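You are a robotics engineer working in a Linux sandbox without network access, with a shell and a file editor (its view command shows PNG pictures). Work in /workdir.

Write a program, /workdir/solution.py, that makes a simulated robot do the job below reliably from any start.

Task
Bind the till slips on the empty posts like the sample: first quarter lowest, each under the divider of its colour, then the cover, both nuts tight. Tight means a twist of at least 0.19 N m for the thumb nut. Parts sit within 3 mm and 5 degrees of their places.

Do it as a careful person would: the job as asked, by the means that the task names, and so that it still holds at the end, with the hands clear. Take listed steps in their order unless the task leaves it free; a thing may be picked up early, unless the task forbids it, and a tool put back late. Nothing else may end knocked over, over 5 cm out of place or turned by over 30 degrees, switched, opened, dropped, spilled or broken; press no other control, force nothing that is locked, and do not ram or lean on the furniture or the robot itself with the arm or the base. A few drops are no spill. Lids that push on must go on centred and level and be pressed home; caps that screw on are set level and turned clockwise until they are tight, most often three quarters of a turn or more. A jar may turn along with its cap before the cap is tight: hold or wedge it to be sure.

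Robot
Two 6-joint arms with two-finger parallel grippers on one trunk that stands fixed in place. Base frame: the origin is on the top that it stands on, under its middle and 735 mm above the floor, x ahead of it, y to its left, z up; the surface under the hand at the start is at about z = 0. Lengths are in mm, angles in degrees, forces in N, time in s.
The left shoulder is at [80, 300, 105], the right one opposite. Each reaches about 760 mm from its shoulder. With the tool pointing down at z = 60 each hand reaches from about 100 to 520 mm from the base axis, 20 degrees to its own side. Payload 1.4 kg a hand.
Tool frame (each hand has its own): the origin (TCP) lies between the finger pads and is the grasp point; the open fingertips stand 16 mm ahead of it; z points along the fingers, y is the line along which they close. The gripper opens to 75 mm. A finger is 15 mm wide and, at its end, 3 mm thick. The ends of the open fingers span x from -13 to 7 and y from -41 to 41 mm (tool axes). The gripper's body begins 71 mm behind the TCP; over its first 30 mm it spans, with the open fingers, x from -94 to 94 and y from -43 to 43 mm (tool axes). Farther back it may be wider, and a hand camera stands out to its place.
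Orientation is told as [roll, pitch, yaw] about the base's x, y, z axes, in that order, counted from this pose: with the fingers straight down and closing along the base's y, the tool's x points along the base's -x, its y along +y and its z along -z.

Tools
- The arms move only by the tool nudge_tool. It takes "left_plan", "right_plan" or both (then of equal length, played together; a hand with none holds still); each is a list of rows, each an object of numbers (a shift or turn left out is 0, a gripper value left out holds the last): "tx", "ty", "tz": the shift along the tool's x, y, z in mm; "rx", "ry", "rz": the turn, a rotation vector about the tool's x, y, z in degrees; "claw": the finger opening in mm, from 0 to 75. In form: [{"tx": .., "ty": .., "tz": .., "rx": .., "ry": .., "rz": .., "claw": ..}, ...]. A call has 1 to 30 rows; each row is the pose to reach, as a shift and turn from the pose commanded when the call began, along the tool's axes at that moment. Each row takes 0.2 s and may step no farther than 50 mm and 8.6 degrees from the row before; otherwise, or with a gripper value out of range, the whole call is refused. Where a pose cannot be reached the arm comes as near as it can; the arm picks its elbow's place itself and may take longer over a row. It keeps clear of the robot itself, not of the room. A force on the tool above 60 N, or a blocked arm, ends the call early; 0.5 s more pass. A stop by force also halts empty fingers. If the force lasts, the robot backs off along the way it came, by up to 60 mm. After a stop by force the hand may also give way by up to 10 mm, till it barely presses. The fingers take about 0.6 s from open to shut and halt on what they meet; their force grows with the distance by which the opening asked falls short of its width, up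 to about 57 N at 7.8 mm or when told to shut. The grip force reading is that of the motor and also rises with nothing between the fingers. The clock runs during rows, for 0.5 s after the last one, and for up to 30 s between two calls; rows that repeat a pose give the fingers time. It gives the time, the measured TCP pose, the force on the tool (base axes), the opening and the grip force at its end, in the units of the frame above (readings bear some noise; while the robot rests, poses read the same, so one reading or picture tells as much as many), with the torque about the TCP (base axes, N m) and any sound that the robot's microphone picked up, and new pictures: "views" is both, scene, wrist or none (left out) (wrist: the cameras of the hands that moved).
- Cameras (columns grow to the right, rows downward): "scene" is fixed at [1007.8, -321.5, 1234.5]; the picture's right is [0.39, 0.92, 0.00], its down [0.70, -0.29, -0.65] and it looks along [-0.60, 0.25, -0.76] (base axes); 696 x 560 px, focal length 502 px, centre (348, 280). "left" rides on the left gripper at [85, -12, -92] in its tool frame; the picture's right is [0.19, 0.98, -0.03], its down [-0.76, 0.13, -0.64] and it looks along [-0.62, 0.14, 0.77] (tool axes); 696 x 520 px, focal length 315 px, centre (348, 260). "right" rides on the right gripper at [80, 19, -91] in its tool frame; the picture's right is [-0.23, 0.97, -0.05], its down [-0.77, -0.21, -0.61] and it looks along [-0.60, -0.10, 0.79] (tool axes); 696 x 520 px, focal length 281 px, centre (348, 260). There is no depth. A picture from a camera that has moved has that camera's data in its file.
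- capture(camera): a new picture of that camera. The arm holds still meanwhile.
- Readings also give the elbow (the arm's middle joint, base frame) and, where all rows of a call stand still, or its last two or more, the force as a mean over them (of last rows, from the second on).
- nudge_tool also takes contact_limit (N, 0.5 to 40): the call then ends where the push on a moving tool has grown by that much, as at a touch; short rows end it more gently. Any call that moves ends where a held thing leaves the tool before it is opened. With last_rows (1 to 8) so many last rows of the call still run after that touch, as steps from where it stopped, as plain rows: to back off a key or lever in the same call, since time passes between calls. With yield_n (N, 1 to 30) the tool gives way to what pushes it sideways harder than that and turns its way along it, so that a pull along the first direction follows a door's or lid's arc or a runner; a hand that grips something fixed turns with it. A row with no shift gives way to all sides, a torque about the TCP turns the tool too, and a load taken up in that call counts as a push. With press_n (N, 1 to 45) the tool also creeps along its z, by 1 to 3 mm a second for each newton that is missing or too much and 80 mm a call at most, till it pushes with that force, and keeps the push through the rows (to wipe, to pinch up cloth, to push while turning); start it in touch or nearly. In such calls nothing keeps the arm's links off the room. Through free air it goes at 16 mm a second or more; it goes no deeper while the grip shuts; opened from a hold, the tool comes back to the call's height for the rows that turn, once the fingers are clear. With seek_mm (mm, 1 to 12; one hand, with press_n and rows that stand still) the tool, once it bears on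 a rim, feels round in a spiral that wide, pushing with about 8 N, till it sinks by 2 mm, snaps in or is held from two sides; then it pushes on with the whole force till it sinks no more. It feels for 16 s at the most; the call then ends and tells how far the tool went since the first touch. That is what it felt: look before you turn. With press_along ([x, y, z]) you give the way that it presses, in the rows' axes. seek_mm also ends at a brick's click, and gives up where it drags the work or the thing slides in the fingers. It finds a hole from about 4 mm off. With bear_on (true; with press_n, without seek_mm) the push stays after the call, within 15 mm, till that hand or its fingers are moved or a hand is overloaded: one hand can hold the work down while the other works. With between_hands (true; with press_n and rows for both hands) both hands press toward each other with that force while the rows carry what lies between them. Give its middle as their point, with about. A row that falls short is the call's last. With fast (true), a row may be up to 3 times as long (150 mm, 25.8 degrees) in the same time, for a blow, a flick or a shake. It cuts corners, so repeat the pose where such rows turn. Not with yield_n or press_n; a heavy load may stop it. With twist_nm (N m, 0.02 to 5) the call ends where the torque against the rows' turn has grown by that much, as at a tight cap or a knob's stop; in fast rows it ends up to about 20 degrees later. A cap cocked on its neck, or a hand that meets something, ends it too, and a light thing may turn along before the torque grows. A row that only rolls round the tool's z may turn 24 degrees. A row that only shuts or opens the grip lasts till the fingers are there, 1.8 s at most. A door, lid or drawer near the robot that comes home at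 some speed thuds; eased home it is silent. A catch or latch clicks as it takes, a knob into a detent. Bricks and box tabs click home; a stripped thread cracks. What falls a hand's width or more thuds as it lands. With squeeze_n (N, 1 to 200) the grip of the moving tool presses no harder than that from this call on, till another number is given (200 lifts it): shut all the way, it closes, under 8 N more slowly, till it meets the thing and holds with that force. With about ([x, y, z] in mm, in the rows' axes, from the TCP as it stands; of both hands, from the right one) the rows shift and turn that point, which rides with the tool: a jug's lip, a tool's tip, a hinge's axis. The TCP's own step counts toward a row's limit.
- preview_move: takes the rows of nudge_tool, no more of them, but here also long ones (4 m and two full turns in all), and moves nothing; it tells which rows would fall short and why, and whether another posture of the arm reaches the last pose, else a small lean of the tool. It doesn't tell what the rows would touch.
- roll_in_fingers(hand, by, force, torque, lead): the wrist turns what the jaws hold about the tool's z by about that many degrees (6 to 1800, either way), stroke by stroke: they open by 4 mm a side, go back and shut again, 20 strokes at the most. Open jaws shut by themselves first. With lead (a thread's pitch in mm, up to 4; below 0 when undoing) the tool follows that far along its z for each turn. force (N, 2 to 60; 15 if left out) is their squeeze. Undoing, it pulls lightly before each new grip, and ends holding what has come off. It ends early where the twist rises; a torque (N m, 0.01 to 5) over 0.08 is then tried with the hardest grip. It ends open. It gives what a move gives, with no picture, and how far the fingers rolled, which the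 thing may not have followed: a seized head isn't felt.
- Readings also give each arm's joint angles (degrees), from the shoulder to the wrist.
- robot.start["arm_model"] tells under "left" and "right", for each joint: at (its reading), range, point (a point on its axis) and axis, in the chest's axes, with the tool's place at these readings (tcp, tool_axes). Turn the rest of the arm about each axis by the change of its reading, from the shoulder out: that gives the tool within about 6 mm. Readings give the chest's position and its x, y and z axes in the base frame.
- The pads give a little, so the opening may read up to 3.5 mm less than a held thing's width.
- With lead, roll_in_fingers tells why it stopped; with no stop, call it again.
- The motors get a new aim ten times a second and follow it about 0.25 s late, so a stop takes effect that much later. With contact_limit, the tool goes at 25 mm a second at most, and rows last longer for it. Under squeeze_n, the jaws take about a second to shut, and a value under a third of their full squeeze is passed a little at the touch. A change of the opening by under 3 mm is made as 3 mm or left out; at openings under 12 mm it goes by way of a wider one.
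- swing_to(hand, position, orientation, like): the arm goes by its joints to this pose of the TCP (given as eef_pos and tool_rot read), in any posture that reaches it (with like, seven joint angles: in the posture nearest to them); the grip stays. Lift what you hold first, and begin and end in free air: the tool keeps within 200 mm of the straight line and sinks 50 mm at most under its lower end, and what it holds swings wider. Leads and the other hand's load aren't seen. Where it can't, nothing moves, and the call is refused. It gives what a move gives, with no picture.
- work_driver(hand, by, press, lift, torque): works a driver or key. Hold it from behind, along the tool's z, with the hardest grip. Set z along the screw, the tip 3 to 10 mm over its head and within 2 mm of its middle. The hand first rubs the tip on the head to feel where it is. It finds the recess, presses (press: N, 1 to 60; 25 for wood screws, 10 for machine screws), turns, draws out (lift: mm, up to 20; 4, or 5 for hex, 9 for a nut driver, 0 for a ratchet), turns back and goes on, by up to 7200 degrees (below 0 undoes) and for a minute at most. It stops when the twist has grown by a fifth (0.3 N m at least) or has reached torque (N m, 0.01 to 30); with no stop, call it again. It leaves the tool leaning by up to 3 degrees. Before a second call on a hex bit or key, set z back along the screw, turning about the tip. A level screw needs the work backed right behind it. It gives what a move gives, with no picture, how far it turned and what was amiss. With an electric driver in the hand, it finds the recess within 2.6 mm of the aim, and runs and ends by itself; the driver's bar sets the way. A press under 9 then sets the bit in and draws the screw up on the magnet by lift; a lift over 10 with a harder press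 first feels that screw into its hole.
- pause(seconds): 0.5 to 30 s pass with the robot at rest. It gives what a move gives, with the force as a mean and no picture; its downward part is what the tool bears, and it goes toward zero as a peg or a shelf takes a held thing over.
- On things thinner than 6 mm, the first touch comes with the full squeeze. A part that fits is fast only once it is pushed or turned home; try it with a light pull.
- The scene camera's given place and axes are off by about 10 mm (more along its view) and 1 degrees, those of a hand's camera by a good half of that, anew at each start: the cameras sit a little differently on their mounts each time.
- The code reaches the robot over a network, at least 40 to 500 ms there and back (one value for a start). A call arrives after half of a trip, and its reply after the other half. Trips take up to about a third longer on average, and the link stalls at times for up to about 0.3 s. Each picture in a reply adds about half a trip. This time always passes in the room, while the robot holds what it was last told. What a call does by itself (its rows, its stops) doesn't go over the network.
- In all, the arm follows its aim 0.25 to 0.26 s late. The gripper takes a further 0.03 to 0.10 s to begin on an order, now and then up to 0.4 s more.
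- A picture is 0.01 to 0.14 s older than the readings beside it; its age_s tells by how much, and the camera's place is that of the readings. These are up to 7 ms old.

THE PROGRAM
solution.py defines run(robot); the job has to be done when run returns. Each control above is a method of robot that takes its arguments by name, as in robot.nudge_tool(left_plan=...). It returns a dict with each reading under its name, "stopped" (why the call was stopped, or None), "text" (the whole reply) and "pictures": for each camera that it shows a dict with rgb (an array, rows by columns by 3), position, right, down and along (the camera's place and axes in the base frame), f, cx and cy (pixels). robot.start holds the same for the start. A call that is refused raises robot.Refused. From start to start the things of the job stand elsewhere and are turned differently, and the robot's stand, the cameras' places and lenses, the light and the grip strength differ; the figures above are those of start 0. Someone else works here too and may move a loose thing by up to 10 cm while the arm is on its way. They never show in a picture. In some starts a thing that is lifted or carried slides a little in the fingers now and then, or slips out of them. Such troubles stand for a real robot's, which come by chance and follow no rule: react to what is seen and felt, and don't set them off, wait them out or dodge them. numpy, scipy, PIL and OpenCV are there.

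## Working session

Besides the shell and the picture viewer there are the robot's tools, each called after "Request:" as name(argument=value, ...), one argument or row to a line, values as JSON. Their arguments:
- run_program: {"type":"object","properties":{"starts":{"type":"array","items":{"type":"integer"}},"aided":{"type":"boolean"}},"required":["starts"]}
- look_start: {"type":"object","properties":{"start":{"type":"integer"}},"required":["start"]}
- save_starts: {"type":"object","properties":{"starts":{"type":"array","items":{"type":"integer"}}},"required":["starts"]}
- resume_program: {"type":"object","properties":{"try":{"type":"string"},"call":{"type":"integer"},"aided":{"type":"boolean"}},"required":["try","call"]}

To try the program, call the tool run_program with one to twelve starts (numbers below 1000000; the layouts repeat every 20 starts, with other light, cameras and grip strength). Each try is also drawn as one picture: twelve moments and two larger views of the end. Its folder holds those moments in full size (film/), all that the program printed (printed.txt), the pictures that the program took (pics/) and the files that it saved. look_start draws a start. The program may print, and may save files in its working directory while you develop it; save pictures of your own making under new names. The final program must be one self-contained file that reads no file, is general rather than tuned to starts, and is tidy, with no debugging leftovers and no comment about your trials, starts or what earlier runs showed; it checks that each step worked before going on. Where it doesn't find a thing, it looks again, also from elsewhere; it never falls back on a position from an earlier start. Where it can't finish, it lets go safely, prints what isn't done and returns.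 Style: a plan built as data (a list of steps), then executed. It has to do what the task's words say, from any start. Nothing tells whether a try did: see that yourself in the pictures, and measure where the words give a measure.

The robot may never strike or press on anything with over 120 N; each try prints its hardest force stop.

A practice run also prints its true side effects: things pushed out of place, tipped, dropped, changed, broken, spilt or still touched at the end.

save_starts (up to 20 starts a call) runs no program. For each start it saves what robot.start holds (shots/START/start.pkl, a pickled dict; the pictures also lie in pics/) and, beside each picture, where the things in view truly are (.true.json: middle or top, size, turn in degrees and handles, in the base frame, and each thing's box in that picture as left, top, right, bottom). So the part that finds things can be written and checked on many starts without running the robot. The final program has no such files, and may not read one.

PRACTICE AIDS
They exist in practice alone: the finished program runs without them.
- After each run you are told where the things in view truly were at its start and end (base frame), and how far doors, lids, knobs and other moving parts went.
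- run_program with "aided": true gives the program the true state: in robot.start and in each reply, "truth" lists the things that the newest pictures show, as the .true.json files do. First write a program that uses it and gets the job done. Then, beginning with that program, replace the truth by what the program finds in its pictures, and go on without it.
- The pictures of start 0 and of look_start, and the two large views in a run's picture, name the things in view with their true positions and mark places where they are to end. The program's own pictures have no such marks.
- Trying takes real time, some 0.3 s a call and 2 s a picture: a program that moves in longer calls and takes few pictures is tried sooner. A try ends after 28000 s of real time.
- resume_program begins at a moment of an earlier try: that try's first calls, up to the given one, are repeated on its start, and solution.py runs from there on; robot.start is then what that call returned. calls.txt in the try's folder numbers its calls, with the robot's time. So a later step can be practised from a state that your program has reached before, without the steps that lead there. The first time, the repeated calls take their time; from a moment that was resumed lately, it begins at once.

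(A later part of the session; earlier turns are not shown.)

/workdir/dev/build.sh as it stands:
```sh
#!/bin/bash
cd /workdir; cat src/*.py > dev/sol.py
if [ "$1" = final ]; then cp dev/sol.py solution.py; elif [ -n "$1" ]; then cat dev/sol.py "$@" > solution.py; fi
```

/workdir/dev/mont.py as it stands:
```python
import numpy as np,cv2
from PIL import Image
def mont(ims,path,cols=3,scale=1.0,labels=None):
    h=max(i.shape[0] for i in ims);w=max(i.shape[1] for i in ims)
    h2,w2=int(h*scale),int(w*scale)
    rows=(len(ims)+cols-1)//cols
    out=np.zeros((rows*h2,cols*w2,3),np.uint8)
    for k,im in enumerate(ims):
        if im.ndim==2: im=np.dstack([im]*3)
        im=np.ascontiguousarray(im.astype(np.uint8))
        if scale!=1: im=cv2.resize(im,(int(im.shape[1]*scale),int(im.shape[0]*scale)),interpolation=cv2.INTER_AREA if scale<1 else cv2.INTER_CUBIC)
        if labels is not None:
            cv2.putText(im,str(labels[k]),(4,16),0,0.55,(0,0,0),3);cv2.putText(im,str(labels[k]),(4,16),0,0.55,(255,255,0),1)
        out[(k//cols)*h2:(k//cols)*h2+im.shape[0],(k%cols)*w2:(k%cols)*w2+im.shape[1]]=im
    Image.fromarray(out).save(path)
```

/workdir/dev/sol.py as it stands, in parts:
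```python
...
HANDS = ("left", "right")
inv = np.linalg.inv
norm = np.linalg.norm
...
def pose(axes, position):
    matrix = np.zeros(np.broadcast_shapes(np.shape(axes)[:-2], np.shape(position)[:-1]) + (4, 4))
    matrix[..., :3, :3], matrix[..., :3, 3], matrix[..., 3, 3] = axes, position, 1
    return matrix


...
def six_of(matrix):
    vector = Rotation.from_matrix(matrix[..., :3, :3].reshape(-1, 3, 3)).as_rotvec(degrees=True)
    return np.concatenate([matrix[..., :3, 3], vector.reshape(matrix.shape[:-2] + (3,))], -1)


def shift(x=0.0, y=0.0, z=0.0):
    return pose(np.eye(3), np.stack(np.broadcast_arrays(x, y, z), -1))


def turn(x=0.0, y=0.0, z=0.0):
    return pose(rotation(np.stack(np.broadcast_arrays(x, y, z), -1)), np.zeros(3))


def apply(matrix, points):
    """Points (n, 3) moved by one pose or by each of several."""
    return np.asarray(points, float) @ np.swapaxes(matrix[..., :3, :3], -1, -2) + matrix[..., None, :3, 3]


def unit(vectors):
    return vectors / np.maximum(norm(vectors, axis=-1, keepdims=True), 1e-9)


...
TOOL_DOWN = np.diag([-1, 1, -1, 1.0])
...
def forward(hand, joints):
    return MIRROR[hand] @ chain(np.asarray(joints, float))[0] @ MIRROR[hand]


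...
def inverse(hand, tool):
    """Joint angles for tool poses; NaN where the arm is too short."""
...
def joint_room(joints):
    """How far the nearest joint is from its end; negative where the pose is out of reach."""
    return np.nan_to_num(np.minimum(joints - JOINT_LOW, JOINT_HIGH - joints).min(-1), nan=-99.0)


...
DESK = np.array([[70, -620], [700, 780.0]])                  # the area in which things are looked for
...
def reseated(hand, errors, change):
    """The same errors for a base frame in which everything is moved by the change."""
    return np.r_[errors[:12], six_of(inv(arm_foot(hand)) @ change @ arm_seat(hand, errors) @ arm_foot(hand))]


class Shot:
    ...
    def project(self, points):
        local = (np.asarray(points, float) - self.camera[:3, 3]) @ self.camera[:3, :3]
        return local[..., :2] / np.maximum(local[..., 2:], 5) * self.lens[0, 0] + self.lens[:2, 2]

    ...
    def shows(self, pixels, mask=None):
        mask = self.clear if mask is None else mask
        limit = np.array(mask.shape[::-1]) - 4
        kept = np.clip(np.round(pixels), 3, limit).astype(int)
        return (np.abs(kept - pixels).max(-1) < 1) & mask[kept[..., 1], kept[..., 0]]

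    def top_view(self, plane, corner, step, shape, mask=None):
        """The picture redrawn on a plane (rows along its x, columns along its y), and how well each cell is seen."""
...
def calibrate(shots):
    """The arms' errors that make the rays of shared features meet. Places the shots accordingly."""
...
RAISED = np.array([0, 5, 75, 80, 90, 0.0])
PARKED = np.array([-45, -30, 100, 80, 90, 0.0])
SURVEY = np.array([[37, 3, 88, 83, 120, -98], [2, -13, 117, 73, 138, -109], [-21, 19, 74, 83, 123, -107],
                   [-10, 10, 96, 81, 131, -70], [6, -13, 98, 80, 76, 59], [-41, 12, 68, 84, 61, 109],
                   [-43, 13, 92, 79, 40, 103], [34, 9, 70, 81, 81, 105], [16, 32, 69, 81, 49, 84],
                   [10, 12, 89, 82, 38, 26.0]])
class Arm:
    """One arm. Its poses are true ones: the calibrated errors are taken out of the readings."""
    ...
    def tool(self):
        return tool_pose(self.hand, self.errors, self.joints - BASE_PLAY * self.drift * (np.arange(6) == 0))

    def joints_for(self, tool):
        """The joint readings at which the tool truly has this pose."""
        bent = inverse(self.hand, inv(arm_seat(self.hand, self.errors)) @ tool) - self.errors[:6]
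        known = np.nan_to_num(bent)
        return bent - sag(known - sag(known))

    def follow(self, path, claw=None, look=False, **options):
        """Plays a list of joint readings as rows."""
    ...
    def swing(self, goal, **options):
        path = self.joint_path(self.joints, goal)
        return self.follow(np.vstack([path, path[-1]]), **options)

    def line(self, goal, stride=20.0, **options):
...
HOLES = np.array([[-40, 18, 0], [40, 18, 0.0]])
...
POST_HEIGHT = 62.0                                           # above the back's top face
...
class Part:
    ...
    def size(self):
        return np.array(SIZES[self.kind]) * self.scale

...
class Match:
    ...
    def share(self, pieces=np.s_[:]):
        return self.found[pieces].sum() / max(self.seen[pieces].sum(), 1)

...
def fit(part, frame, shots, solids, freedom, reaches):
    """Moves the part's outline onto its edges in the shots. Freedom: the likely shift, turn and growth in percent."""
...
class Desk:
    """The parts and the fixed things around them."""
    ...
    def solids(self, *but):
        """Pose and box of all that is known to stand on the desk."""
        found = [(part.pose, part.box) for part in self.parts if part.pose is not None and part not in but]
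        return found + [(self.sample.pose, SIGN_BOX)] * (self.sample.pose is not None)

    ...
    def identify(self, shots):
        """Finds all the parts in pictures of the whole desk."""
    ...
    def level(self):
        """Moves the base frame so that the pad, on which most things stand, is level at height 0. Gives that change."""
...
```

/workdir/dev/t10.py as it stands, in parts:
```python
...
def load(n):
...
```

```bash
cd /workdir && cat src/50_desk.py; cat dev/x2.py; cat dev/t11.py
```

```text
# ---------------------------------------------------------------- what lies where

QUARTERS = ("yellow", "green", "blue", "pink")
SIGN_BOX = np.array([[-70, 32, -70], [70, 112, 50.0]])       # where the sign stands, seen from the sample


def overlap(first, second, margin=0.0):
    """Points of the first part's face that lie over or under the second part."""
    points = apply(first.pose, grid(*(np.linspace(low, high, count) for low, high, count in zip(*first.box, (40, 15, 1)))))
    local = apply(inv(second.pose), points)[:, :2]
    return points[((local > second.box[0, :2] - margin) & (local < second.box[1, :2] + margin)).all(1)]


def same_place(first, second):
    between = inv(first) @ second
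    return abs(between[0, 3]) < 60 and abs(between[1, 3]) < 20 and abs(between[0, 0]) > 0.95


class Desk:
    """The parts and the fixed things around them."""

    def __init__(self):
        self.bundles = [Part(f"{colour} bundle", "bundle", colour) for colour in QUARTERS]
        self.dividers = [Part(f"{colour} divider", "divider", colour, TAB_PITCH * (1.5 - k)) for k, colour in enumerate(QUARTERS)]
        self.cover, self.back, self.sample = (Part(kind, kind, "red") for kind in ("cover", "back", "sample"))
        self.nuts = [Part(f"{which} nut", "nut", "brown") for which in ("first", "second")]
        self.parts = [self.sample, self.back, *self.dividers, *self.bundles, self.cover, *self.nuts]
        for part in self.parts:
            part.tint = np.array(TINTS["pale" if part.kind == "bundle" else part.colour][:2])
        self.palette, self.neutral = dict(TINTS), {}

    def solids(self, *but):
        """Pose and box of all that is known to stand on the desk."""
        found = [(part.pose, part.box) for part in self.parts if part.pose is not None and part not in but]
        return found + [(self.sample.pose, SIGN_BOX)] * (self.sample.pose is not None)

    def learn_light(self, shots):
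        """Takes each camera's cast from the dark pad, and then the table's tint."""
        light = []
        for hand in HANDS:
            views = [shot.top_view(np.eye(4), (130, -300), 4, (95, 200)) for shot in shots if shot.hand == hand]
            values = np.vstack([image[quality > 0.3] for image, quality in views])
            level = values.max(1)
            self.neutral[hand] = np.median(tint(values[(level > 35) & (level < 125) & (norm(tint(values), axis=1) < 0.25)]), 0)
            light.append(tint(values[(level > 140) & (level < 253)]) - self.neutral[hand])
        self.palette["table"] = (*np.median(np.vstack(light), 0), 0.03)
        for shot in shots:
            shot.neutral = self.neutral[shot.hand]

    def taken(self, part, frame):
        """Whether another part that looks like this one is known to lie there."""
        others = [other for other in self.parts if other is not part and other.pose is not None]
        if part.kind == "nut":
            spots = [(other, apply(inv(other.pose), frame[None, :3, 3])[0, :2]) for other in others]
            return any((np.clip(spot, *other.box[:, :2]) == spot).all() for other, spot in spots
                       if other.kind == "nut" or other.name == "yellow divider")
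        return any(same_place(other.pose, frame) for other in others
                   if other.kind != "nut" and (norm(other.tint - part.tint) < 0.45 or part.kind == "bundle" and other is self.cover))

    def matches(self, part, colours, shots, count, growth=0.01):
        """Good fits of the part at the most promising free places of a colour map, the best first."""
        starts = islice((start for start in colours.candidates(part) if not self.taken(part, start)), count)
        found = [locate(part, start, shots, self.solids(part), growth) for start in starts]
        return sorted([match for match in found if match.score > 0.1 and match.share() > 0.45
                       and match.suits(part) and not self.taken(part, match.pose)], key=lambda match: -match.score)

    def identify(self, shots):
        """Finds all the parts in pictures of the whole desk."""
        self.learn_light(shots)
        high = TopView(shots, self.palette, DESK, 56, [])
        self.settle(self.sample, [match for match in self.matches(self.sample, high, shots, 4, 4) if match.pose[2, 3] > 38])
        low, scales = TopView(shots, self.palette, DESK, 9, self.solids()), []
        for part in self.dividers[2::-1]:
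            scales.append(self.settle(part, self.matches(part, low, shots, 2, 4)).scale)
            for other in self.parts:
                other.scale = float(np.median(scales))
        self.settle(self.back, [match for match in self.matches(self.back, low, shots, 3)
                                if label_contrast(self.back, match.pose, shots, self.solids()) < 0.5])
        self.settle(self.cover, self.matches(self.cover, low, shots, 3))
        self.name_pale_plates(low, shots)
        for nut in self.nuts:
            self.settle(nut, [match for match in self.matches(nut, low, shots, 15) if match.pose[2, 3] < 38])
        scale = np.median([self.refit(part, shots, 2).scale for part in self.bundles + self.dividers])
        for part in self.parts:
            part.scale = float(scale)
            part.pose = self.refit(part, shots).pose
        self.ground = low

    def level(self):
        """Moves the base frame so that the pad, on which most things stand, is level at height 0. Gives that change."""
        feet = np.vstack([apply(part.pose, grid(part.box[:, 0] / 2 * (part.kind == "bundle"), [0], part.box[:1, 2]))
                          for part in [self.sample, self.back] * 2 + self.bundles + self.nuts])
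        tilts = turn(*grid(*[np.arange(-2.5, 2.5, 0.04)] * 2).T)
        heights = apply(tilts, feet)[..., 2]
        pad = heights[:, :8].mean(1)
        best = np.argmax(np.sum(1 / (1 + ((heights - pad[:, None]) / 0.8) ** 2), 1))
        change = shift(z=-pad[best]) @ tilts[best]
        for part in self.parts:
            part.pose = change @ part.pose if LEANS[part.kind] > 1 else upright(change @ part.pose)
        return change

    @staticmethod
    def settle(part, matches):
        if not matches:
            raise Trouble(f"the {part.name} is not to be seen")
        part.pose = matches[0].pose
        return matches[0]

    def name_pale_plates(self, colours, shots):
        """Tells the four bundles and the pink divider apart by how their tints and their print differ."""
        parts, plates = self.bundles + self.dividers[3:], []
        found = self.matches(parts[0], colours, shots, 8) + self.matches(parts[4], colours, shots, 2)
        for match in sorted(found, key=lambda match: -match.score):
            spots = apply(match.pose, grid([-55, -45, -35, 35, 45, 55], [-15, -5, 5], [0]) * match.scale)
            bare = colours.at(colours.of("pale", "pink", "cream", "table"), spots) + 1e-6
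            if not any(same_place(match.pose, frame) for frame, _ in plates):
                plates.append((match.pose, np.r_[match.tint, np.average(colours.at(colours.of("print"), spots), weights=bare)]))
        if len(plates) < 5:
            raise Trouble("not all the bundles and dividers are to be seen")
        usual = np.array([(*SLIP_TINTS[colour], 1) for colour in QUARTERS] + [(*TINTS["pink"][:2], 0)])
        order = min(permutations(plates[:5]), key=lambda row: np.var(([looks for _, looks in row] - usual) * [1, 1, 0.3], 0).sum())
        for part, (frame, looks) in zip(parts, order):
            part.pose, part.tint = frame, looks[:2]
        self.palette["pink"] = (*parts[4].tint, TINTS["pink"][2])

    def refit(self, part, shots, growth=0.01):
        views, lean = best_shots(shots, part.pose, part.size / 2), LEANS[part.kind] / 2
        return fit(part, part.pose, views, self.solids(part), (4, 4, 3, lean, lean, 3, growth), (4, 2, 1.5, 1))


import pickle
np.set_printoptions(precision=1,suppress=True,linewidth=200)
def run(robot):
    arms={h:Arm(robot,h) for h in HANDS};shots=[]
    truth={t['name']:t for t in robot.start['truth']}
    for a in arms.values(): a.swing(RAISED);a.swing(PARKED)
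    for a in arms.values():
        for q in SURVEY: a.swing(q,look=True);shots.append(a.shot())
        a.swing(PARKED)
    for h,e in calibrate(shots).items(): arms[h].errors=e
    def say(a,tag): r=a.reply;print(tag,a.tool[:3,3],'aim-read',a.aim[:3,3]-forward(a.hand,a.joints)[:3,3],r[a.hand+'_ft_force'],a.opening,r[a.hand+'_grip_force'],r['stopped'],r.get('sound'))
    for h,name,flip,sq in (('left','yellow slip bundle',0,200),('left','yellow divider',180,200),('right','blue divider',180,10),('right','green divider',0,25),('right','file cover',0,200)):
        a=arms[h];t=truth[name];print(t)
        G=shift(*t['centre'][:2],0)@turn(z=t['turn']+flip if 'turn' in t else t['yaw']+flip)@TOOL_DOWN
        a.swing(a.joints_for(shift(z=110)@G));a.line(shift(z=45)@G,look=True);say(a,'above')
        a.line(shift(z=2)@G,stride=3,contact_limit=10,look=True);say(a,'touch');print(a.reply['text'][:300])
        a.line(shift(z=1.5 if 'green' not in name else 0)@a.tool);say(a,'up')
        a.follow(a.joints[None].repeat(2,0),claw=0,squeeze_n=sq,look=True);say(a,'grip');T=a.tool
        a.line(shift(z=60)@T,look=True);say(a,'lift');print([x for x in a.reply['truth'] if x['name']==name])
        robot.capture(camera='scene')
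        a.line(shift(z=1)@T);a.follow(a.joints[None].repeat(2,0),claw=75);say(a,'open')
        a.line(shift(z=90)@T);a.swing(PARKED)
import sys,pickle,time,os,traceback;sys.path.insert(0,'/workdir/dev')
os.environ['OMP_NUM_THREADS']='1';os.environ['OPENBLAS_NUM_THREADS']='1'
from sol import *
from mont import mont
cv2.setNumThreads(1)
np.set_printoptions(precision=1,suppress=True,linewidth=200)
def tname(p): return {'bundle':p.colour+' slip bundle','divider':p.name,'cover':'file cover','back':'file back','sample':'finished slip file','nut':'thumb nut'}[p.kind]
def one(n):
    shots,e,truth=pickle.load(open(f'/workdir/dev/cal/{n}.pkl','rb'));d=Desk();t=time.time();msg=''
    try: d.identify(shots)
    except Exception as x: msg=repr(x) if isinstance(x,Trouble) else traceback.format_exc()[-300:]
    t=time.time()-t
    step=2.;V=[s.top_view(shift(z=8),DESK[0],step,(DESK[1]-DESK[0])/step) for s in shots]
    I=np.array([v[0] for v in V]);Q=np.array([v[1] for v in V]);im=np.take_along_axis(I,Q.argmax(0)[None,...,None],0)[0].copy()
    rows=[];res={}
    for p in d.parts:
        if p.pose is None: continue
        m=d.refit(p,shots);res[p.name]=fit.last
        for x,f,s in zip(apply(p.pose,p.outline()[:,:3]*p.scale),m.found,m.seen): cv2.circle(im,tuple(map(int,((x[:2]-DESK[0])/step)[::-1])),1,(0,0,255) if not s else (0,255,0) if f>s/2 else (255,0,0),-1)
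        c=apply(p.pose,[p.box.mean(0)])[0]
        u=min([u for u in truth if u['name']==tname(p)],key=lambda u:norm(c-u['centre']))
        rows.append((p,c,np.array(u['centre']),0 if p.kind=='nut' else (yaw_of(p.pose)-u['yaw']+180)%360-180,tilt_of(p.pose)-min(u['tilt'],180-u['tilt']),m))
    if len(rows)<5: return f'{n} {msg}',im[:,40:680]
    k=[i for i,r in enumerate(rows) if r[0].kind not in('back','sample')]
    A=np.array([np.r_[r[1][:2],1] for r in rows]);D=np.array([r[2]-r[1] for r in rows]);k2=[i for i in k if norm(D[i]-np.median(D[k],0))<9];D-=A@np.linalg.lstsq(A[k2],D[k2],rcond=None)[0];y=np.median([r[3] for r in rows])
    out=f"{n} t={t:.0f} scale {d.cover.scale:.3f} true {np.mean([u['size'][0] for u in truth if 'bundle' in u['name']])/148:.3f} minshare {min(r[5].share() for r in rows):.2f} "+msg
    for i,r in enumerate(rows):
        if (i in k and norm(D[i])>1.6) or norm(D[i,:2])>(9 if r[0].kind=='sample' else 1.6) or (abs(r[3]-y)>1.2 and r[0].kind!='nut') or abs(r[4])>2.5 or r[5].share()<(.5 if r[0].kind=='sample' else .65): out+=f"\n    {r[0].name} {D[i]} yaw {r[3]-y:.1f} tilt {r[4]:.1f} share {r[5].share():.2f}"
    if not msg: d.change=d.level()
    d.ground=getattr(d,'ground',None);pickle.dump((d,res),open(f'/workdir/dev/cal/desk{n}.pkl','wb'))
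    return out,im[:,40:680]
if __name__=='__main__':
    from multiprocessing import Pool
    ns=list(map(int,sys.argv[1:])) or list(range(100,120));R=Pool(2).map(one,ns)
    for o,_ in R: print(o)
    mont([r[1] for r in R],'/workdir/v/a.png',3,1,ns)
```

View /workdir/start0/pics/000_scene.png

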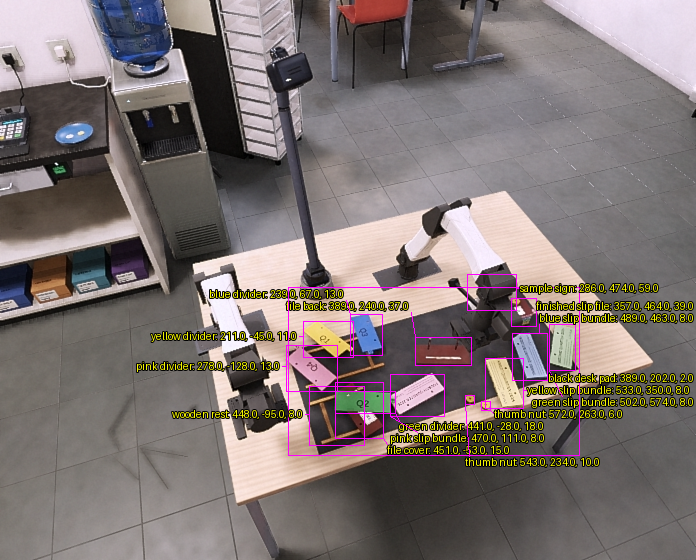

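```bash
cd /workdir && cat dev/mont.py; cat dev/cal_all.py; cat > dev/t12.py <<'E'
import sys,pickle;sys.path.insert(0,'/workdir/dev')
from sol import *
from mont import mont
ims=[]
ns=list(map(int,sys.argv[1:]))
for n in ns:
    shots,e,truth=pickle.load(open(f'/workdir/dev/cal/{n}.pkl','rb'))
    step=1.6;V=[s.top_view(shift(z=8),DESK[0],step,(DESK[1]-DESK[0])/step) for s in shots]
    I=np.array([v[0] for v in V]);Q=np.array([v[1] for v in V]);im=np.take_along_axis(I,Q.argmax(0)[None,...,None],0)[0].copy()
    ims.append(im[:,100:860])
mont(ims,'/workdir/v/a.png',2,1,ns)
E
python dev/t12.py 100 101 103 104 111 112; python - <<'E'
import pickle,sys
sys.path.insert(0,'/workdir/dev')
shots,e,truth=pickle.load(open('/workdir/dev/cal/100.pkl','rb'))
for t in truth: print(t)
E
```

```text
import numpy as np,cv2
from PIL import Image
def mont(ims,path,cols=3,scale=1.0,labels=None):
    h=max(i.shape[0] for i in ims);w=max(i.shape[1] for i in ims)
    h2,w2=int(h*scale),int(w*scale)
    rows=(len(ims)+cols-1)//cols
    out=np.zeros((rows*h2,cols*w2,3),np.uint8)
    for k,im in enumerate(ims):
        if im.ndim==2: im=np.dstack([im]*3)
        im=np.ascontiguousarray(im.astype(np.uint8))
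        if scale!=1: im=cv2.resize(im,(int(im.shape[1]*scale),int(im.shape[0]*scale)),interpolation=cv2.INTER_AREA if scale<1 else cv2.INTER_CUBIC)
        if labels is not None:
            cv2.putText(im,str(labels[k]),(4,16),0,0.55,(0,0,0),3);cv2.putText(im,str(labels[k]),(4,16),0,0.55,(255,255,0),1)
        out[(k//cols)*h2:(k//cols)*h2+im.shape[0],(k%cols)*w2:(k%cols)*w2+im.shape[1]]=im
    Image.fromarray(out).save(path)
import sys,pickle,glob,time,os;sys.path.insert(0,'/workdir/dev')
os.environ['OMP_NUM_THREADS']='1';os.environ['OPENBLAS_NUM_THREADS']='1'
from sol import *
import sol
cv2.setNumThreads(1)
np.set_printoptions(precision=1,suppress=True,linewidth=200)
def rd(r,h): return pose(Rotation.from_euler('xyz',r[h+'_tool_rot'],degrees=True).as_matrix(),r[h+'_eef_pos'])@TOOL_DOWN
def one(f):
    st,sc,log=pickle.load(open(f,'rb'));shots=[];prev={h:-45 for h in HANDS}
    for h,r in log:
        mount=inv(rd(st,h))@Shot.stated_pose(st['pictures'][h]);q=r[h+'_joint angles'][0]
        shots.append(Shot(h,r['pictures'][h],mount,75,np.sign(q-prev[h]),np.zeros(18)));prev[h]=q
    t=time.time();m=match_features(shots);t1=time.time();keep=sol.match_features;sol.match_features=lambda s:m
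    e=calibrate(shots);sol.match_features=keep
    ms=ray_misses(np.array([s.camera for s in shots])[m[0]],m[1])
    truth={}
    for h,r in log:
        for a in r['truth']: truth[(a['name'],tuple(np.round(np.array(a['centre'])/30)) if a['name'] in('thumb nut','wooden rest') else 0)]=a
    n=f.split('start')[1].split('/')[0]
    pickle.dump((shots,e,list(truth.values())),open(f'/workdir/dev/cal/{n}.pkl','wb'))
    return f"{n} n={len(ms)} min={np.bincount(m[0].ravel(),minlength=20).reshape(2,10).sum(1)} med={np.median(abs(ms[:,0])):.2f} t={t1-t:.0f}+{time.time()-t1:.0f} "
if __name__=='__main__':
    from multiprocessing import Pool
    os.makedirs('/workdir/dev/cal',exist_ok=True)
    for o in Pool(2).imap(one,sorted(glob.glob('/workdir/runs/00[67]_start1*/survey.pkl'))): print(o)
{'name': 'file back', 'centre': [389.0, 240.0, 37.0], 'size': [154.0, 63.0, 66.0], 'yaw': 66.0, 'tilt': 0, 'foot_top_z': [3.0, 70.0]}
{'name': 'yellow slip bundle', 'centre': [533.0, 350.0, 8.0], 'size': [147.0, 57.0, 9.0], 'yaw': -16.0, 'tilt': 0, 'foot_top_z': [3.0, 12.0]}
{'name': 'yellow divider', 'centre': [211.0, -45.0, 11.0], 'size': [159.0, 57.0, 3.0], 'yaw': 21.0, 'tilt': 7, 'foot_top_z': [0.0, 22.0]}
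{'name': 'green slip bundle', 'centre': [502.0, 574.0, 8.0], 'size': [147.0, 57.0, 9.0], 'yaw': 136.0, 'tilt': 0, 'foot_top_z': [3.0, 12.0]}
{'name': 'green divider', 'centre': [441.0, -28.0, 18.0], 'size': [159.0, 57.0, 3.0], 'yaw': 64.0, 'tilt': 0, 'foot_top_z': [16.0, 19.0]}
{'name': 'blue slip bundle', 'centre': [489.0, 463.0, 8.0], 'size': [147.0, 57.0, 9.0], 'yaw': 162.0, 'tilt': 0, 'foot_top_z': [3.0, 12.0]}
{'name': 'blue divider', 'centre': [239.0, 67.0, 13.0], 'size': [159.0, 57.0, 3.0], 'yaw': -9.0, 'tilt': 8, 'foot_top_z': [0.0, 27.0]}
{'name': 'pink slip bundle', 'centre': [470.0, 111.0, 8.0], 'size': [147.0, 57.0, 9.0], 'yaw': -83.0, 'tilt': 0, 'foot_top_z': [3.0, 12.0]}
{'name': 'pink divider', 'centre': [278.0, -128.0, 13.0], 'size': [159.0, 57.0, 3.0], 'yaw': -156.0, 'tilt': 0, 'foot_top_z': [12.0, 15.0]}
{'name': 'file cover', 'centre': [451.0, -53.0, 15.0], 'size': [150.0, 57.0, 3.0], 'yaw': -172.0, 'tilt': 0, 'foot_top_z': [13.0, 16.0]}
{'name': 'thumb nut', 'centre': [572.0, 263.0, 6.0], 'size': [22.0, 22.0, 13.0], 'yaw': 41.0, 'tilt': 0, 'foot_top_z': [0.0, 13.0]}
{'name': 'thumb nut', 'centre': [543.0, 234.0, 10.0], 'size': [22.0, 22.0, 13.0], 'yaw': 136.0, 'tilt': 0, 'foot_top_z': [3.0, 16.0]}
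{'name': 'black desk pad', 'centre': [389.0, 202.0, 2.0], 'size': [765.0, 324.0, 4.0], 'yaw': 86.0, 'tilt': 0, 'foot_top_z': [0.0, 3.0]}
{'name': 'finished slip file', 'centre': [357.0, 464.0, 39.0], 'size': [154.0, 63.0, 70.0], 'yaw': 83.0, 'tilt': 0, 'foot_top_z': [3.0, 74.0]}
{'name': 'sample sign', 'centre': [286.0, 474.0, 59.0], 'size': [130.0, 67.0, 111.0], 'yaw': 86.0, 'tilt': 0, 'foot_top_z': [3.0, 114.0]}
{'name': 'wooden rest', 'centre': [289.0, -39.0, 8.0], 'size': [229.0, 116.0, 8.0], 'yaw': 86.0, 'tilt': 0, 'foot_top_z': [3.0, 12.0]}
{'name': 'wooden rest', 'centre': [448.0, -95.0, 8.0], 'size': [152.0, 121.0, 10.0], 'yaw': 86.0, 'tilt': 0, 'foot_top_z': [3.0, 13.0]}
```

View /workdir/v/a.png

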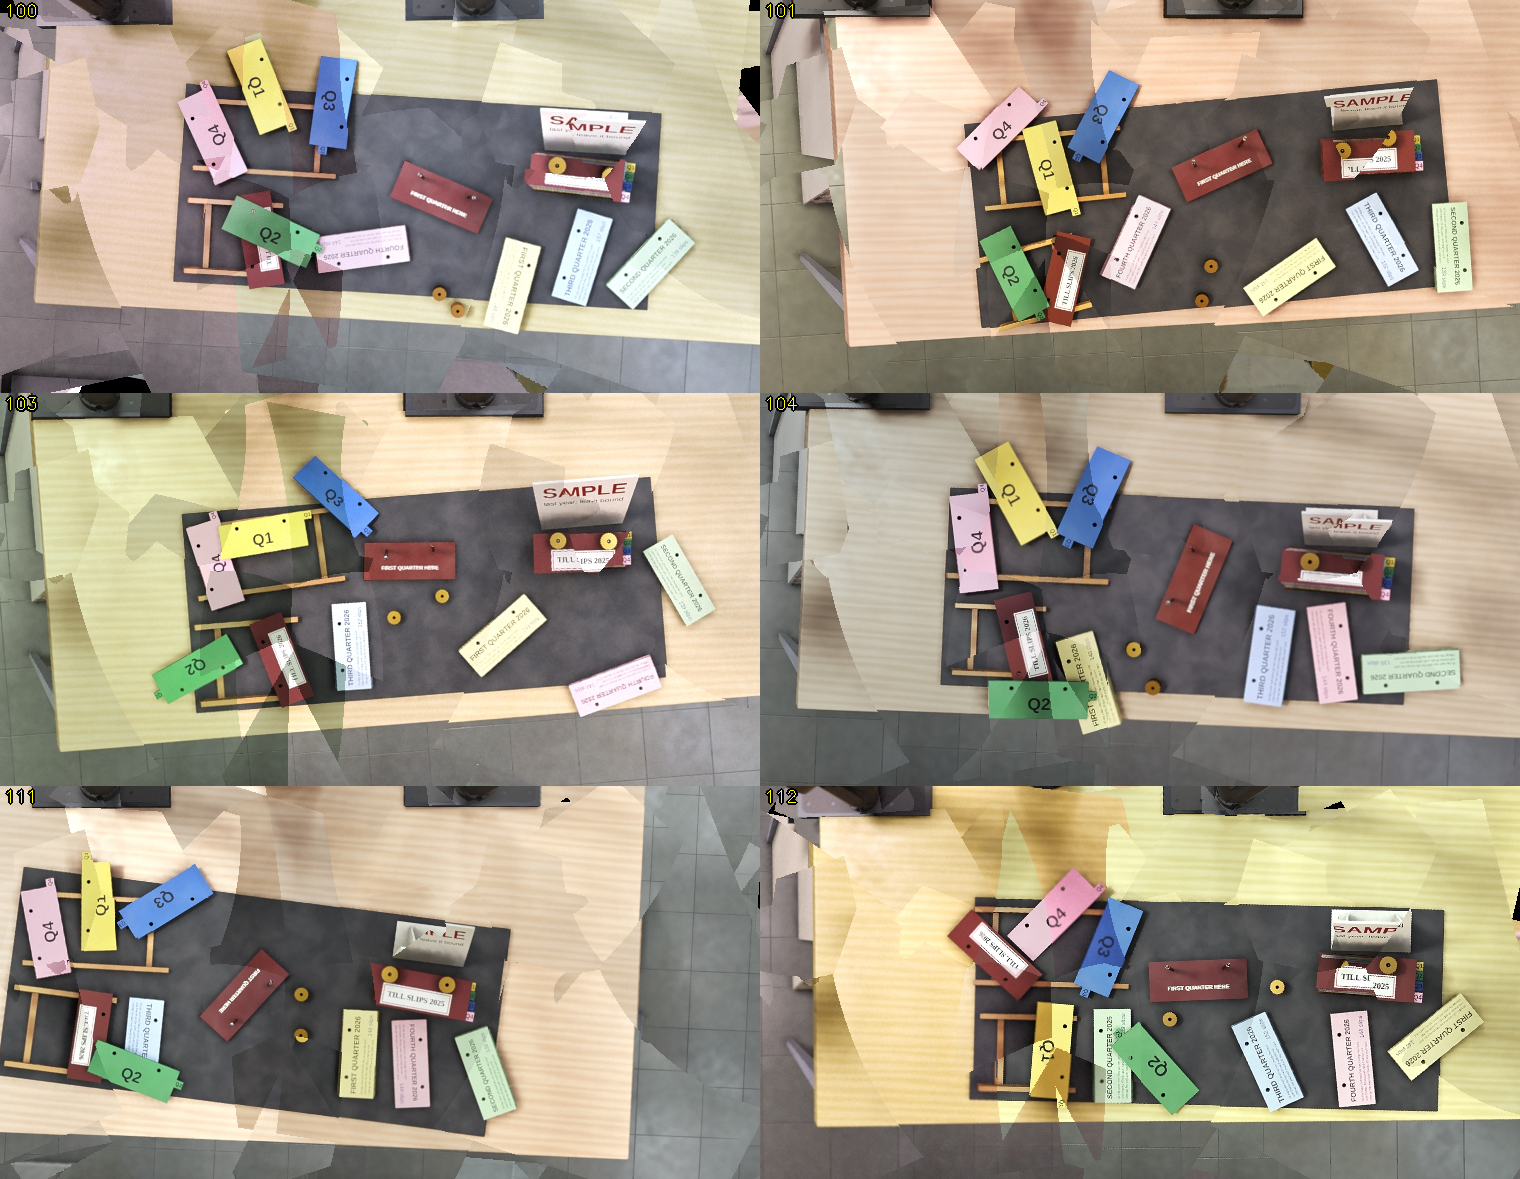

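```bash
cd /workdir && python - <<'E'
import pickle,sys,glob,json,collections
sys.path.insert(0,'/workdir/dev')
c=collections.Counter()
for n in range(100,120):
    shots,e,truth=pickle.load(open(f'/workdir/dev/cal/{n}.pkl','rb'))
    for t in truth:
        if t['tilt']>20 or t['name']=='thumb nut': c[t['name'],t['tilt']]+=1
for f in glob.glob('shots/*/**/*scene.true.json',recursive=True):
    d=json.load(open(f));d=d if isinstance(d,list) else d.get('things',d)
    for t in d:
        if t.get('tilt',0)>20 or t['name']=='thumb nut': c[t['name'],t.get('tilt')]+=1
print(c)
from sol import *
from mont import mont
ims=[]
for n in (100,103,104,111):
    shots,e,truth=pickle.load(open(f'/workdir/dev/cal/{n}.pkl','rb'));d,_=pickle.load(open(f'/workdir/dev/cal/desk{n}.pkl','rb'))
    for P in [d.nuts[0].pose[:3,3]-[0,0,6],d.nuts[1].pose[:3,3]-[0,0,6],*apply(d.back.pose,(HOLES+[0,0,50])*d.back.scale),apply(d.sample.pose,(HOLES+[0,0,5])*d.back.scale)[0]]:
        P=apply(inv(d.change),[P])[0]
        ok=[s for s in shots if s.shows(s.project([P]))[0] and (np.abs(s.project([P])[0]-[348,260])<[300,210]).all()]
        s=max(ok,key=lambda s:np.hypot(*unit(s.camera[:3,3]-P)[:2])/norm(s.camera[:3,3]-P))
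        u,v=s.project([P])[0].astype(int);ims.append(s.rgb[v-40:v+40,u-40:u+40])
mont(ims,'v/a.png',5,3.5)
E
```

```text
Counter({('thumb nut', 0): 87, ('thumb nut', 3): 3, ('thumb nut', 4): 2})
```

View /workdir/v/a.png

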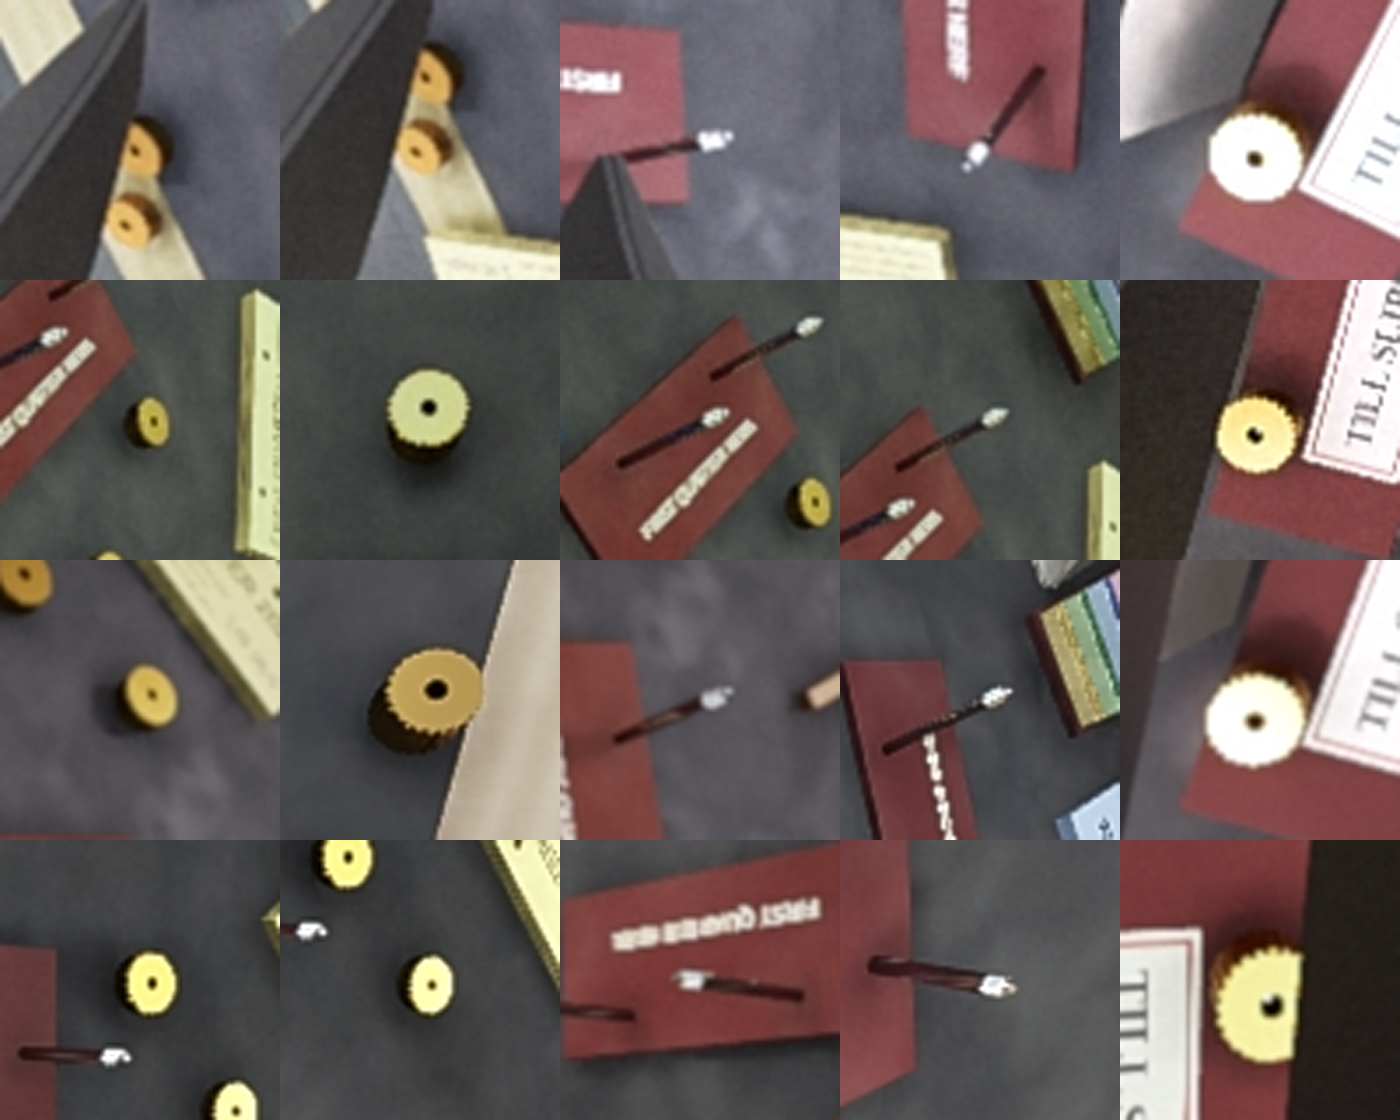

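```bash
cd /workdir && cat > dev/x0.py <<'E'

import pickle,os,hashlib
np.set_printoptions(precision=1,suppress=True,linewidth=200)
def setup(robot):
    arms={h:Arm(robot,h) for h in HANDS};shots=[]
    f='/workdir/dev/cal/k'+hashlib.md5(repr([robot.start[h+'_eef_pos'] for h in HANDS]).encode()).hexdigest()[:8]+'.pkl'
    for a in arms.values(): a.swing(RAISED);a.swing(PARKED)
    d=Desk()
    if os.path.exists(f):
        errors,parts,d.palette,d.neutral=pickle.load(open(f,'rb'))
        for p,v in zip(d.parts,parts): p.__dict__.update(v)
    else:
        for a in arms.values():
            for q in SURVEY: a.swing(q,look=True);shots.append(a.shot())
            a.swing(PARKED)
        errors=calibrate(shots);d.identify(shots);c=d.level();errors={h:reseated(h,e,c) for h,e in errors.items()}
        pickle.dump((errors,[p.__dict__ for p in d.parts],d.palette,d.neutral),open(f,'wb'))
    for h,e in errors.items(): arms[h].errors=e
    return arms,d
def say(a,tag): r=a.reply;print(tag,a.tool[:3,3],'aim-read',a.aim[:3,3]-forward(a.hand,a.joints)[:3,3],'F',r[a.hand+'_ft_force'],r[a.hand+'_ft_torque'],a.opening,r['stopped'] or '',r.get('sound') or '')
E
cat > dev/x3.py <<'E'
def run(robot):
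    arms,d=setup(robot);a=arms['left'];p=d.bundles[0];S=[]
    def shot(): s=a.shot();s.neutral=d.neutral[a.hand];S.append(s.__dict__);return s
    def tr(n): return [(x['centre'],x['yaw'],x['tilt']) for x in a.reply.get('truth',[]) if x['name']==n]
    def dither(T,**k): a.follow(a.joints_for(T)+np.r_[np.linspace(.3,0,9)*(-1)**np.arange(9),0][:,None]*[1,1,-1,-1,1,1],**k)
    g=shift(z=16-7)@TOOL_DOWN
    a.swing(a.joints_for(shift(z=90)@p.pose@g));a.line(shift(z=45)@p.pose@g,look=True)
    m=fit(p,p.pose,[shot()],d.solids(p),(4,4,1,.5,.5,3,.01),(4,2,1.5,1));print('refit',six_of(inv(p.pose)@m.pose),m.share());p.pose=m.pose
    a.line(p.pose@g,stride=6);say(a,'down')
    a.follow(inverse(a.hand,a.aim)[None],claw=0);say(a,'grip')
    a.line(shift(z=100)@a.tool,look=True);say(a,'lift')
    def hold(s,h):
        m=fit(p,s.tool@h,[s],[],(4,2,3,4,4,3,.01),(5,3,2,1.5,1));print('  hold',np.round(six_of(g@inv(s.tool)@m.pose),2).tolist(),round(m.share(),2));return inv(s.tool)@m.pose
    h=hold(shot(),inv(g));b=d.back
    def at(x,y,z): return b.pose@shift(x,y,z+POST_HEIGHT*b.scale+p.size[2])@inv(h)
    for off in ((0,0),(1.5,0),(0,2.5),(4,0)):
        a.swing(a.joints_for(at(0,-30,30)))
        for y in (-45,-28):
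            a.line(at(0,y,8),look=True);s=shot();h=hold(s,h)
            m=fit(b,b.pose,[s],[(s.tool@h,p.box)],(4,4,1,.05,.05,3,.01),(4,2,1.5,1));print('  back',np.round(six_of(inv(b.pose)@m.pose),2).tolist(),round(m.share(),2));b.pose=m.pose
        a.line(at(*off,6));dither(at(*off,4),look=True);say(a,'over');shot()
        for z in (-3,-8,-14):
            a.line(at(*off,z),stride=2,contact_limit=8,look=True);say(a,f'z{z}');s=shot();h2=hold(s,h);print('  on file',six_of(inv(b.pose)@s.tool@h2),tr('file back'),tr('yellow slip bundle'))
            if a.reply['stopped']: break
        a.line(at(*off,30),stride=5)
    pickle.dump(S,open('shots.pkl','wb'))
E
dev/build.sh dev/x0.py dev/x3.py
```

```text
(no output)
```

Request:
run_program(
  starts=[0],
  aided=true,
)

```text
start 0: the program crashed; ended at 74 s after 26 calls; force stops 0; side effects: none; picture: runs/011_start0/film.png
truly, at the start (base frame, mm): file back middle [389.0, 240.0, 37.0], turned 66.0 degrees; yellow slip bundle middle [533.0, 350.0, 8.0], turned -16.0 degrees; yellow divider middle [211.0, -45.0, 11.0], turned 21.0 degrees; green slip bundle middle [502.0, 574.0, 8.0], turned 136.0 degrees; green divider middle [441.0, -28.0, 18.0], turned 64.0 degrees; blue slip bundle middle [489.0, 463.0, 8.0], turned 162.0 degrees; blue divider middle [239.0, 67.0, 13.0], turned -9.0 degrees; pink slip bundle middle [470.0, 111.0, 8.0], turned -83.0 degrees; pink divider middle [278.0, -128.0, 13.0], turned -156.0 degrees; file cover middle [451.0, -53.0, 15.0], turned -172.0 degrees; thumb nut middle [572.0, 263.0, 6.0], turned 41.0 degrees; thumb nut middle [543.0, 234.0, 10.0], turned 136.0 degrees; black desk pad middle [389.0, 202.0, 2.0], turned 86.0 degrees; finished slip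 file middle [357.0, 464.0, 39.0], turned 83.0 degrees; sample sign middle [286.0, 474.0, 59.0], turned 86.0 degrees; wooden rest middle [448.0, -95.0, 8.0], turned 86.0 degrees
truly, at the end (base frame, mm): file back middle [389.0, 240.0, 37.0], turned 66.0 degrees; yellow slip bundle middle [533.0, 350.0, 8.0], turned -16.0 degrees; yellow divider middle [211.0, -45.0, 11.0], turned 21.0 degrees; green slip bundle middle [502.0, 574.0, 8.0], turned 136.0 degrees; green divider middle [441.0, -28.0, 18.0], turned 64.0 degrees; blue slip bundle middle [489.0, 463.0, 8.0], turned 162.0 degrees; blue divider middle [239.0, 67.0, 13.0], turned -9.0 degrees; pink slip bundle middle [470.0, 111.0, 8.0], turned -83.0 degrees; pink divider middle [278.0, -128.0, 13.0], turned -156.0 degrees; file cover middle [451.0, -53.0, 15.0], turned -172.0 degrees; thumb nut middle [572.0, 263.0, 6.0], turned 41.0 degrees; thumb nut middle [543.0, 234.0, 10.0], turned 136.0 degrees; sample sign middle [286.0, 474.0, 59.0], turned 86.0 degrees; finished slip file middle [357.0, 464.0, 39.0], turned 83.0 degrees; black desk pad middle [389.0, 202.0, 2.0], turned 86.0 degrees
  r = _umath_linalg.det(a, signature=signature)
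Traceback (most recent call last):
  File "solution.py", line 880, in run
    a.swing(a.joints_for(shift(z=90)@p.pose@g));a.line(shift(z=45)@p.pose@g,look=True)
    ~~~~~~~^^^^^^^^^^^^^^^^^^^^^^^^^^^^^^^^^^^^
  File "solution.py", line 390, in swing
    path = self.joint_path(self.joints, goal)
  File "solution.py", line 385, in joint_path
    steps = six_of(inv(tools[:-1]) @ tools[1:])
  File "solution.py", line 44, in six_of
    vector = Rotation.from_matrix(matrix[..., :3, :3].reshape(-1, 3, 3)).as_rotvec(degrees=True)
             ~~~~~~~~~~~~~~~~~~~~^^^^^^^^^^^^^^^^^^^^^^^^^^^^^^^^^^^^^^^
  File "scipy/spatial/transform/_rotation.pyx", line 1159, in scipy.spatial.transform._rotation.Rotation.from_matrix
numpy.linalg.LinAlgError: SVD did not converge
```

```bash
cd /workdir && python - <<'E'
import pickle,sys
sys.path.insert(0,'/workdir/dev')
from sol import *
for n in (100,103,101):
    d,_=pickle.load(open(f'dev/cal/desk{n}.pkl','rb'))
    for p in d.bundles+[d.back]+d.dividers+[d.cover]:
        print(n,p.name,[[int(joint_room(inverse('left',shift(z=z)@p.pose@turn(z=f)@TOOL_DOWN))) for z in (9,60,110)] for f in (0,180)])
E
```

```text
100 yellow bundle [[-99, -99, -99], [-37, -37, -37]]
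100 green bundle [[0, -99, -99], [-99, -99, -99]]
100 blue bundle [[-19, -19, -19], [11, -4, -99]]
100 pink bundle [[17, 5, -99], [1, 1, 1]]
100 back [[34, 23, 12], [22, 22, 13]]
100 yellow divider [[33, 23, 12], [34, 23, 12]]
100 green divider [[7, -99, -99], [-99, -99, -99]]
100 blue divider [[41, 29, 18], [-5, -5, -5]]
100 pink divider [[13, 1, -99], [12, -1, -99]]
100 cover [[-7, -99, -99], [-99, -99, -99]]
103 yellow bundle [[-1, -1, -1], [25, 14, 2]]
103 green bundle [[7, -99, -99], [-43, -43, -43]]
103 blue bundle [[-29, -29, -29], [8, -99, -99]]
103 pink bundle [[-99, -99, -99], [-99, -99, -99]]
103 back [[15, 15, 14], [36, 25, 14]]
103 yellow divider [[-33, -33, -33], [20, 9, -5]]
103 green divider [[-99, -99, -99], [-99, -99, -99]]
103 blue divider [[26, 26, 26], [41, 41, 29]]
103 pink divider [[10, -7, -99], [-99, -99, -99]]
103 cover [[-99, -99, -99], [-99, -99, -99]]
101 yellow bundle [[15, 2, -99], [9, 9, 0]]
101 green bundle [[-99, -99, -99], [-22, -99, -99]]
101 blue bundle [[6, -99, -99], [-60, -60, -60]]
101 pink bundle [[-59, -59, -59], [16, 4, -99]]
101 back [[7, 7, 7], [37, 25, 14]]
101 yellow divider [[24, 13, 1], [5, 5, 5]]
101 green divider [[-99, -99, -99], [-99, -99, -99]]
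101 blue divider [[39, 28, 17], [-33, -33, -33]]
101 pink divider [[-39, -39, -39], [16, 4, -99]]
101 cover [[-42, -42, -99], [-99, -99, -99]]
```

```bash
cd /workdir && sed -i 's/g=shift(z=16-7)@TOOL_DOWN/g=shift(z=16-7)@turn(z=180)@TOOL_DOWN/; s/shift(z=90)@p.pose@g/shift(z=80)@p.pose@g/; s/shift(z=100)@a.tool/shift(z=80)@a.tool/' dev/x3.py && dev/build.sh dev/x0.py dev/x3.py
```

```text
(no output)
```

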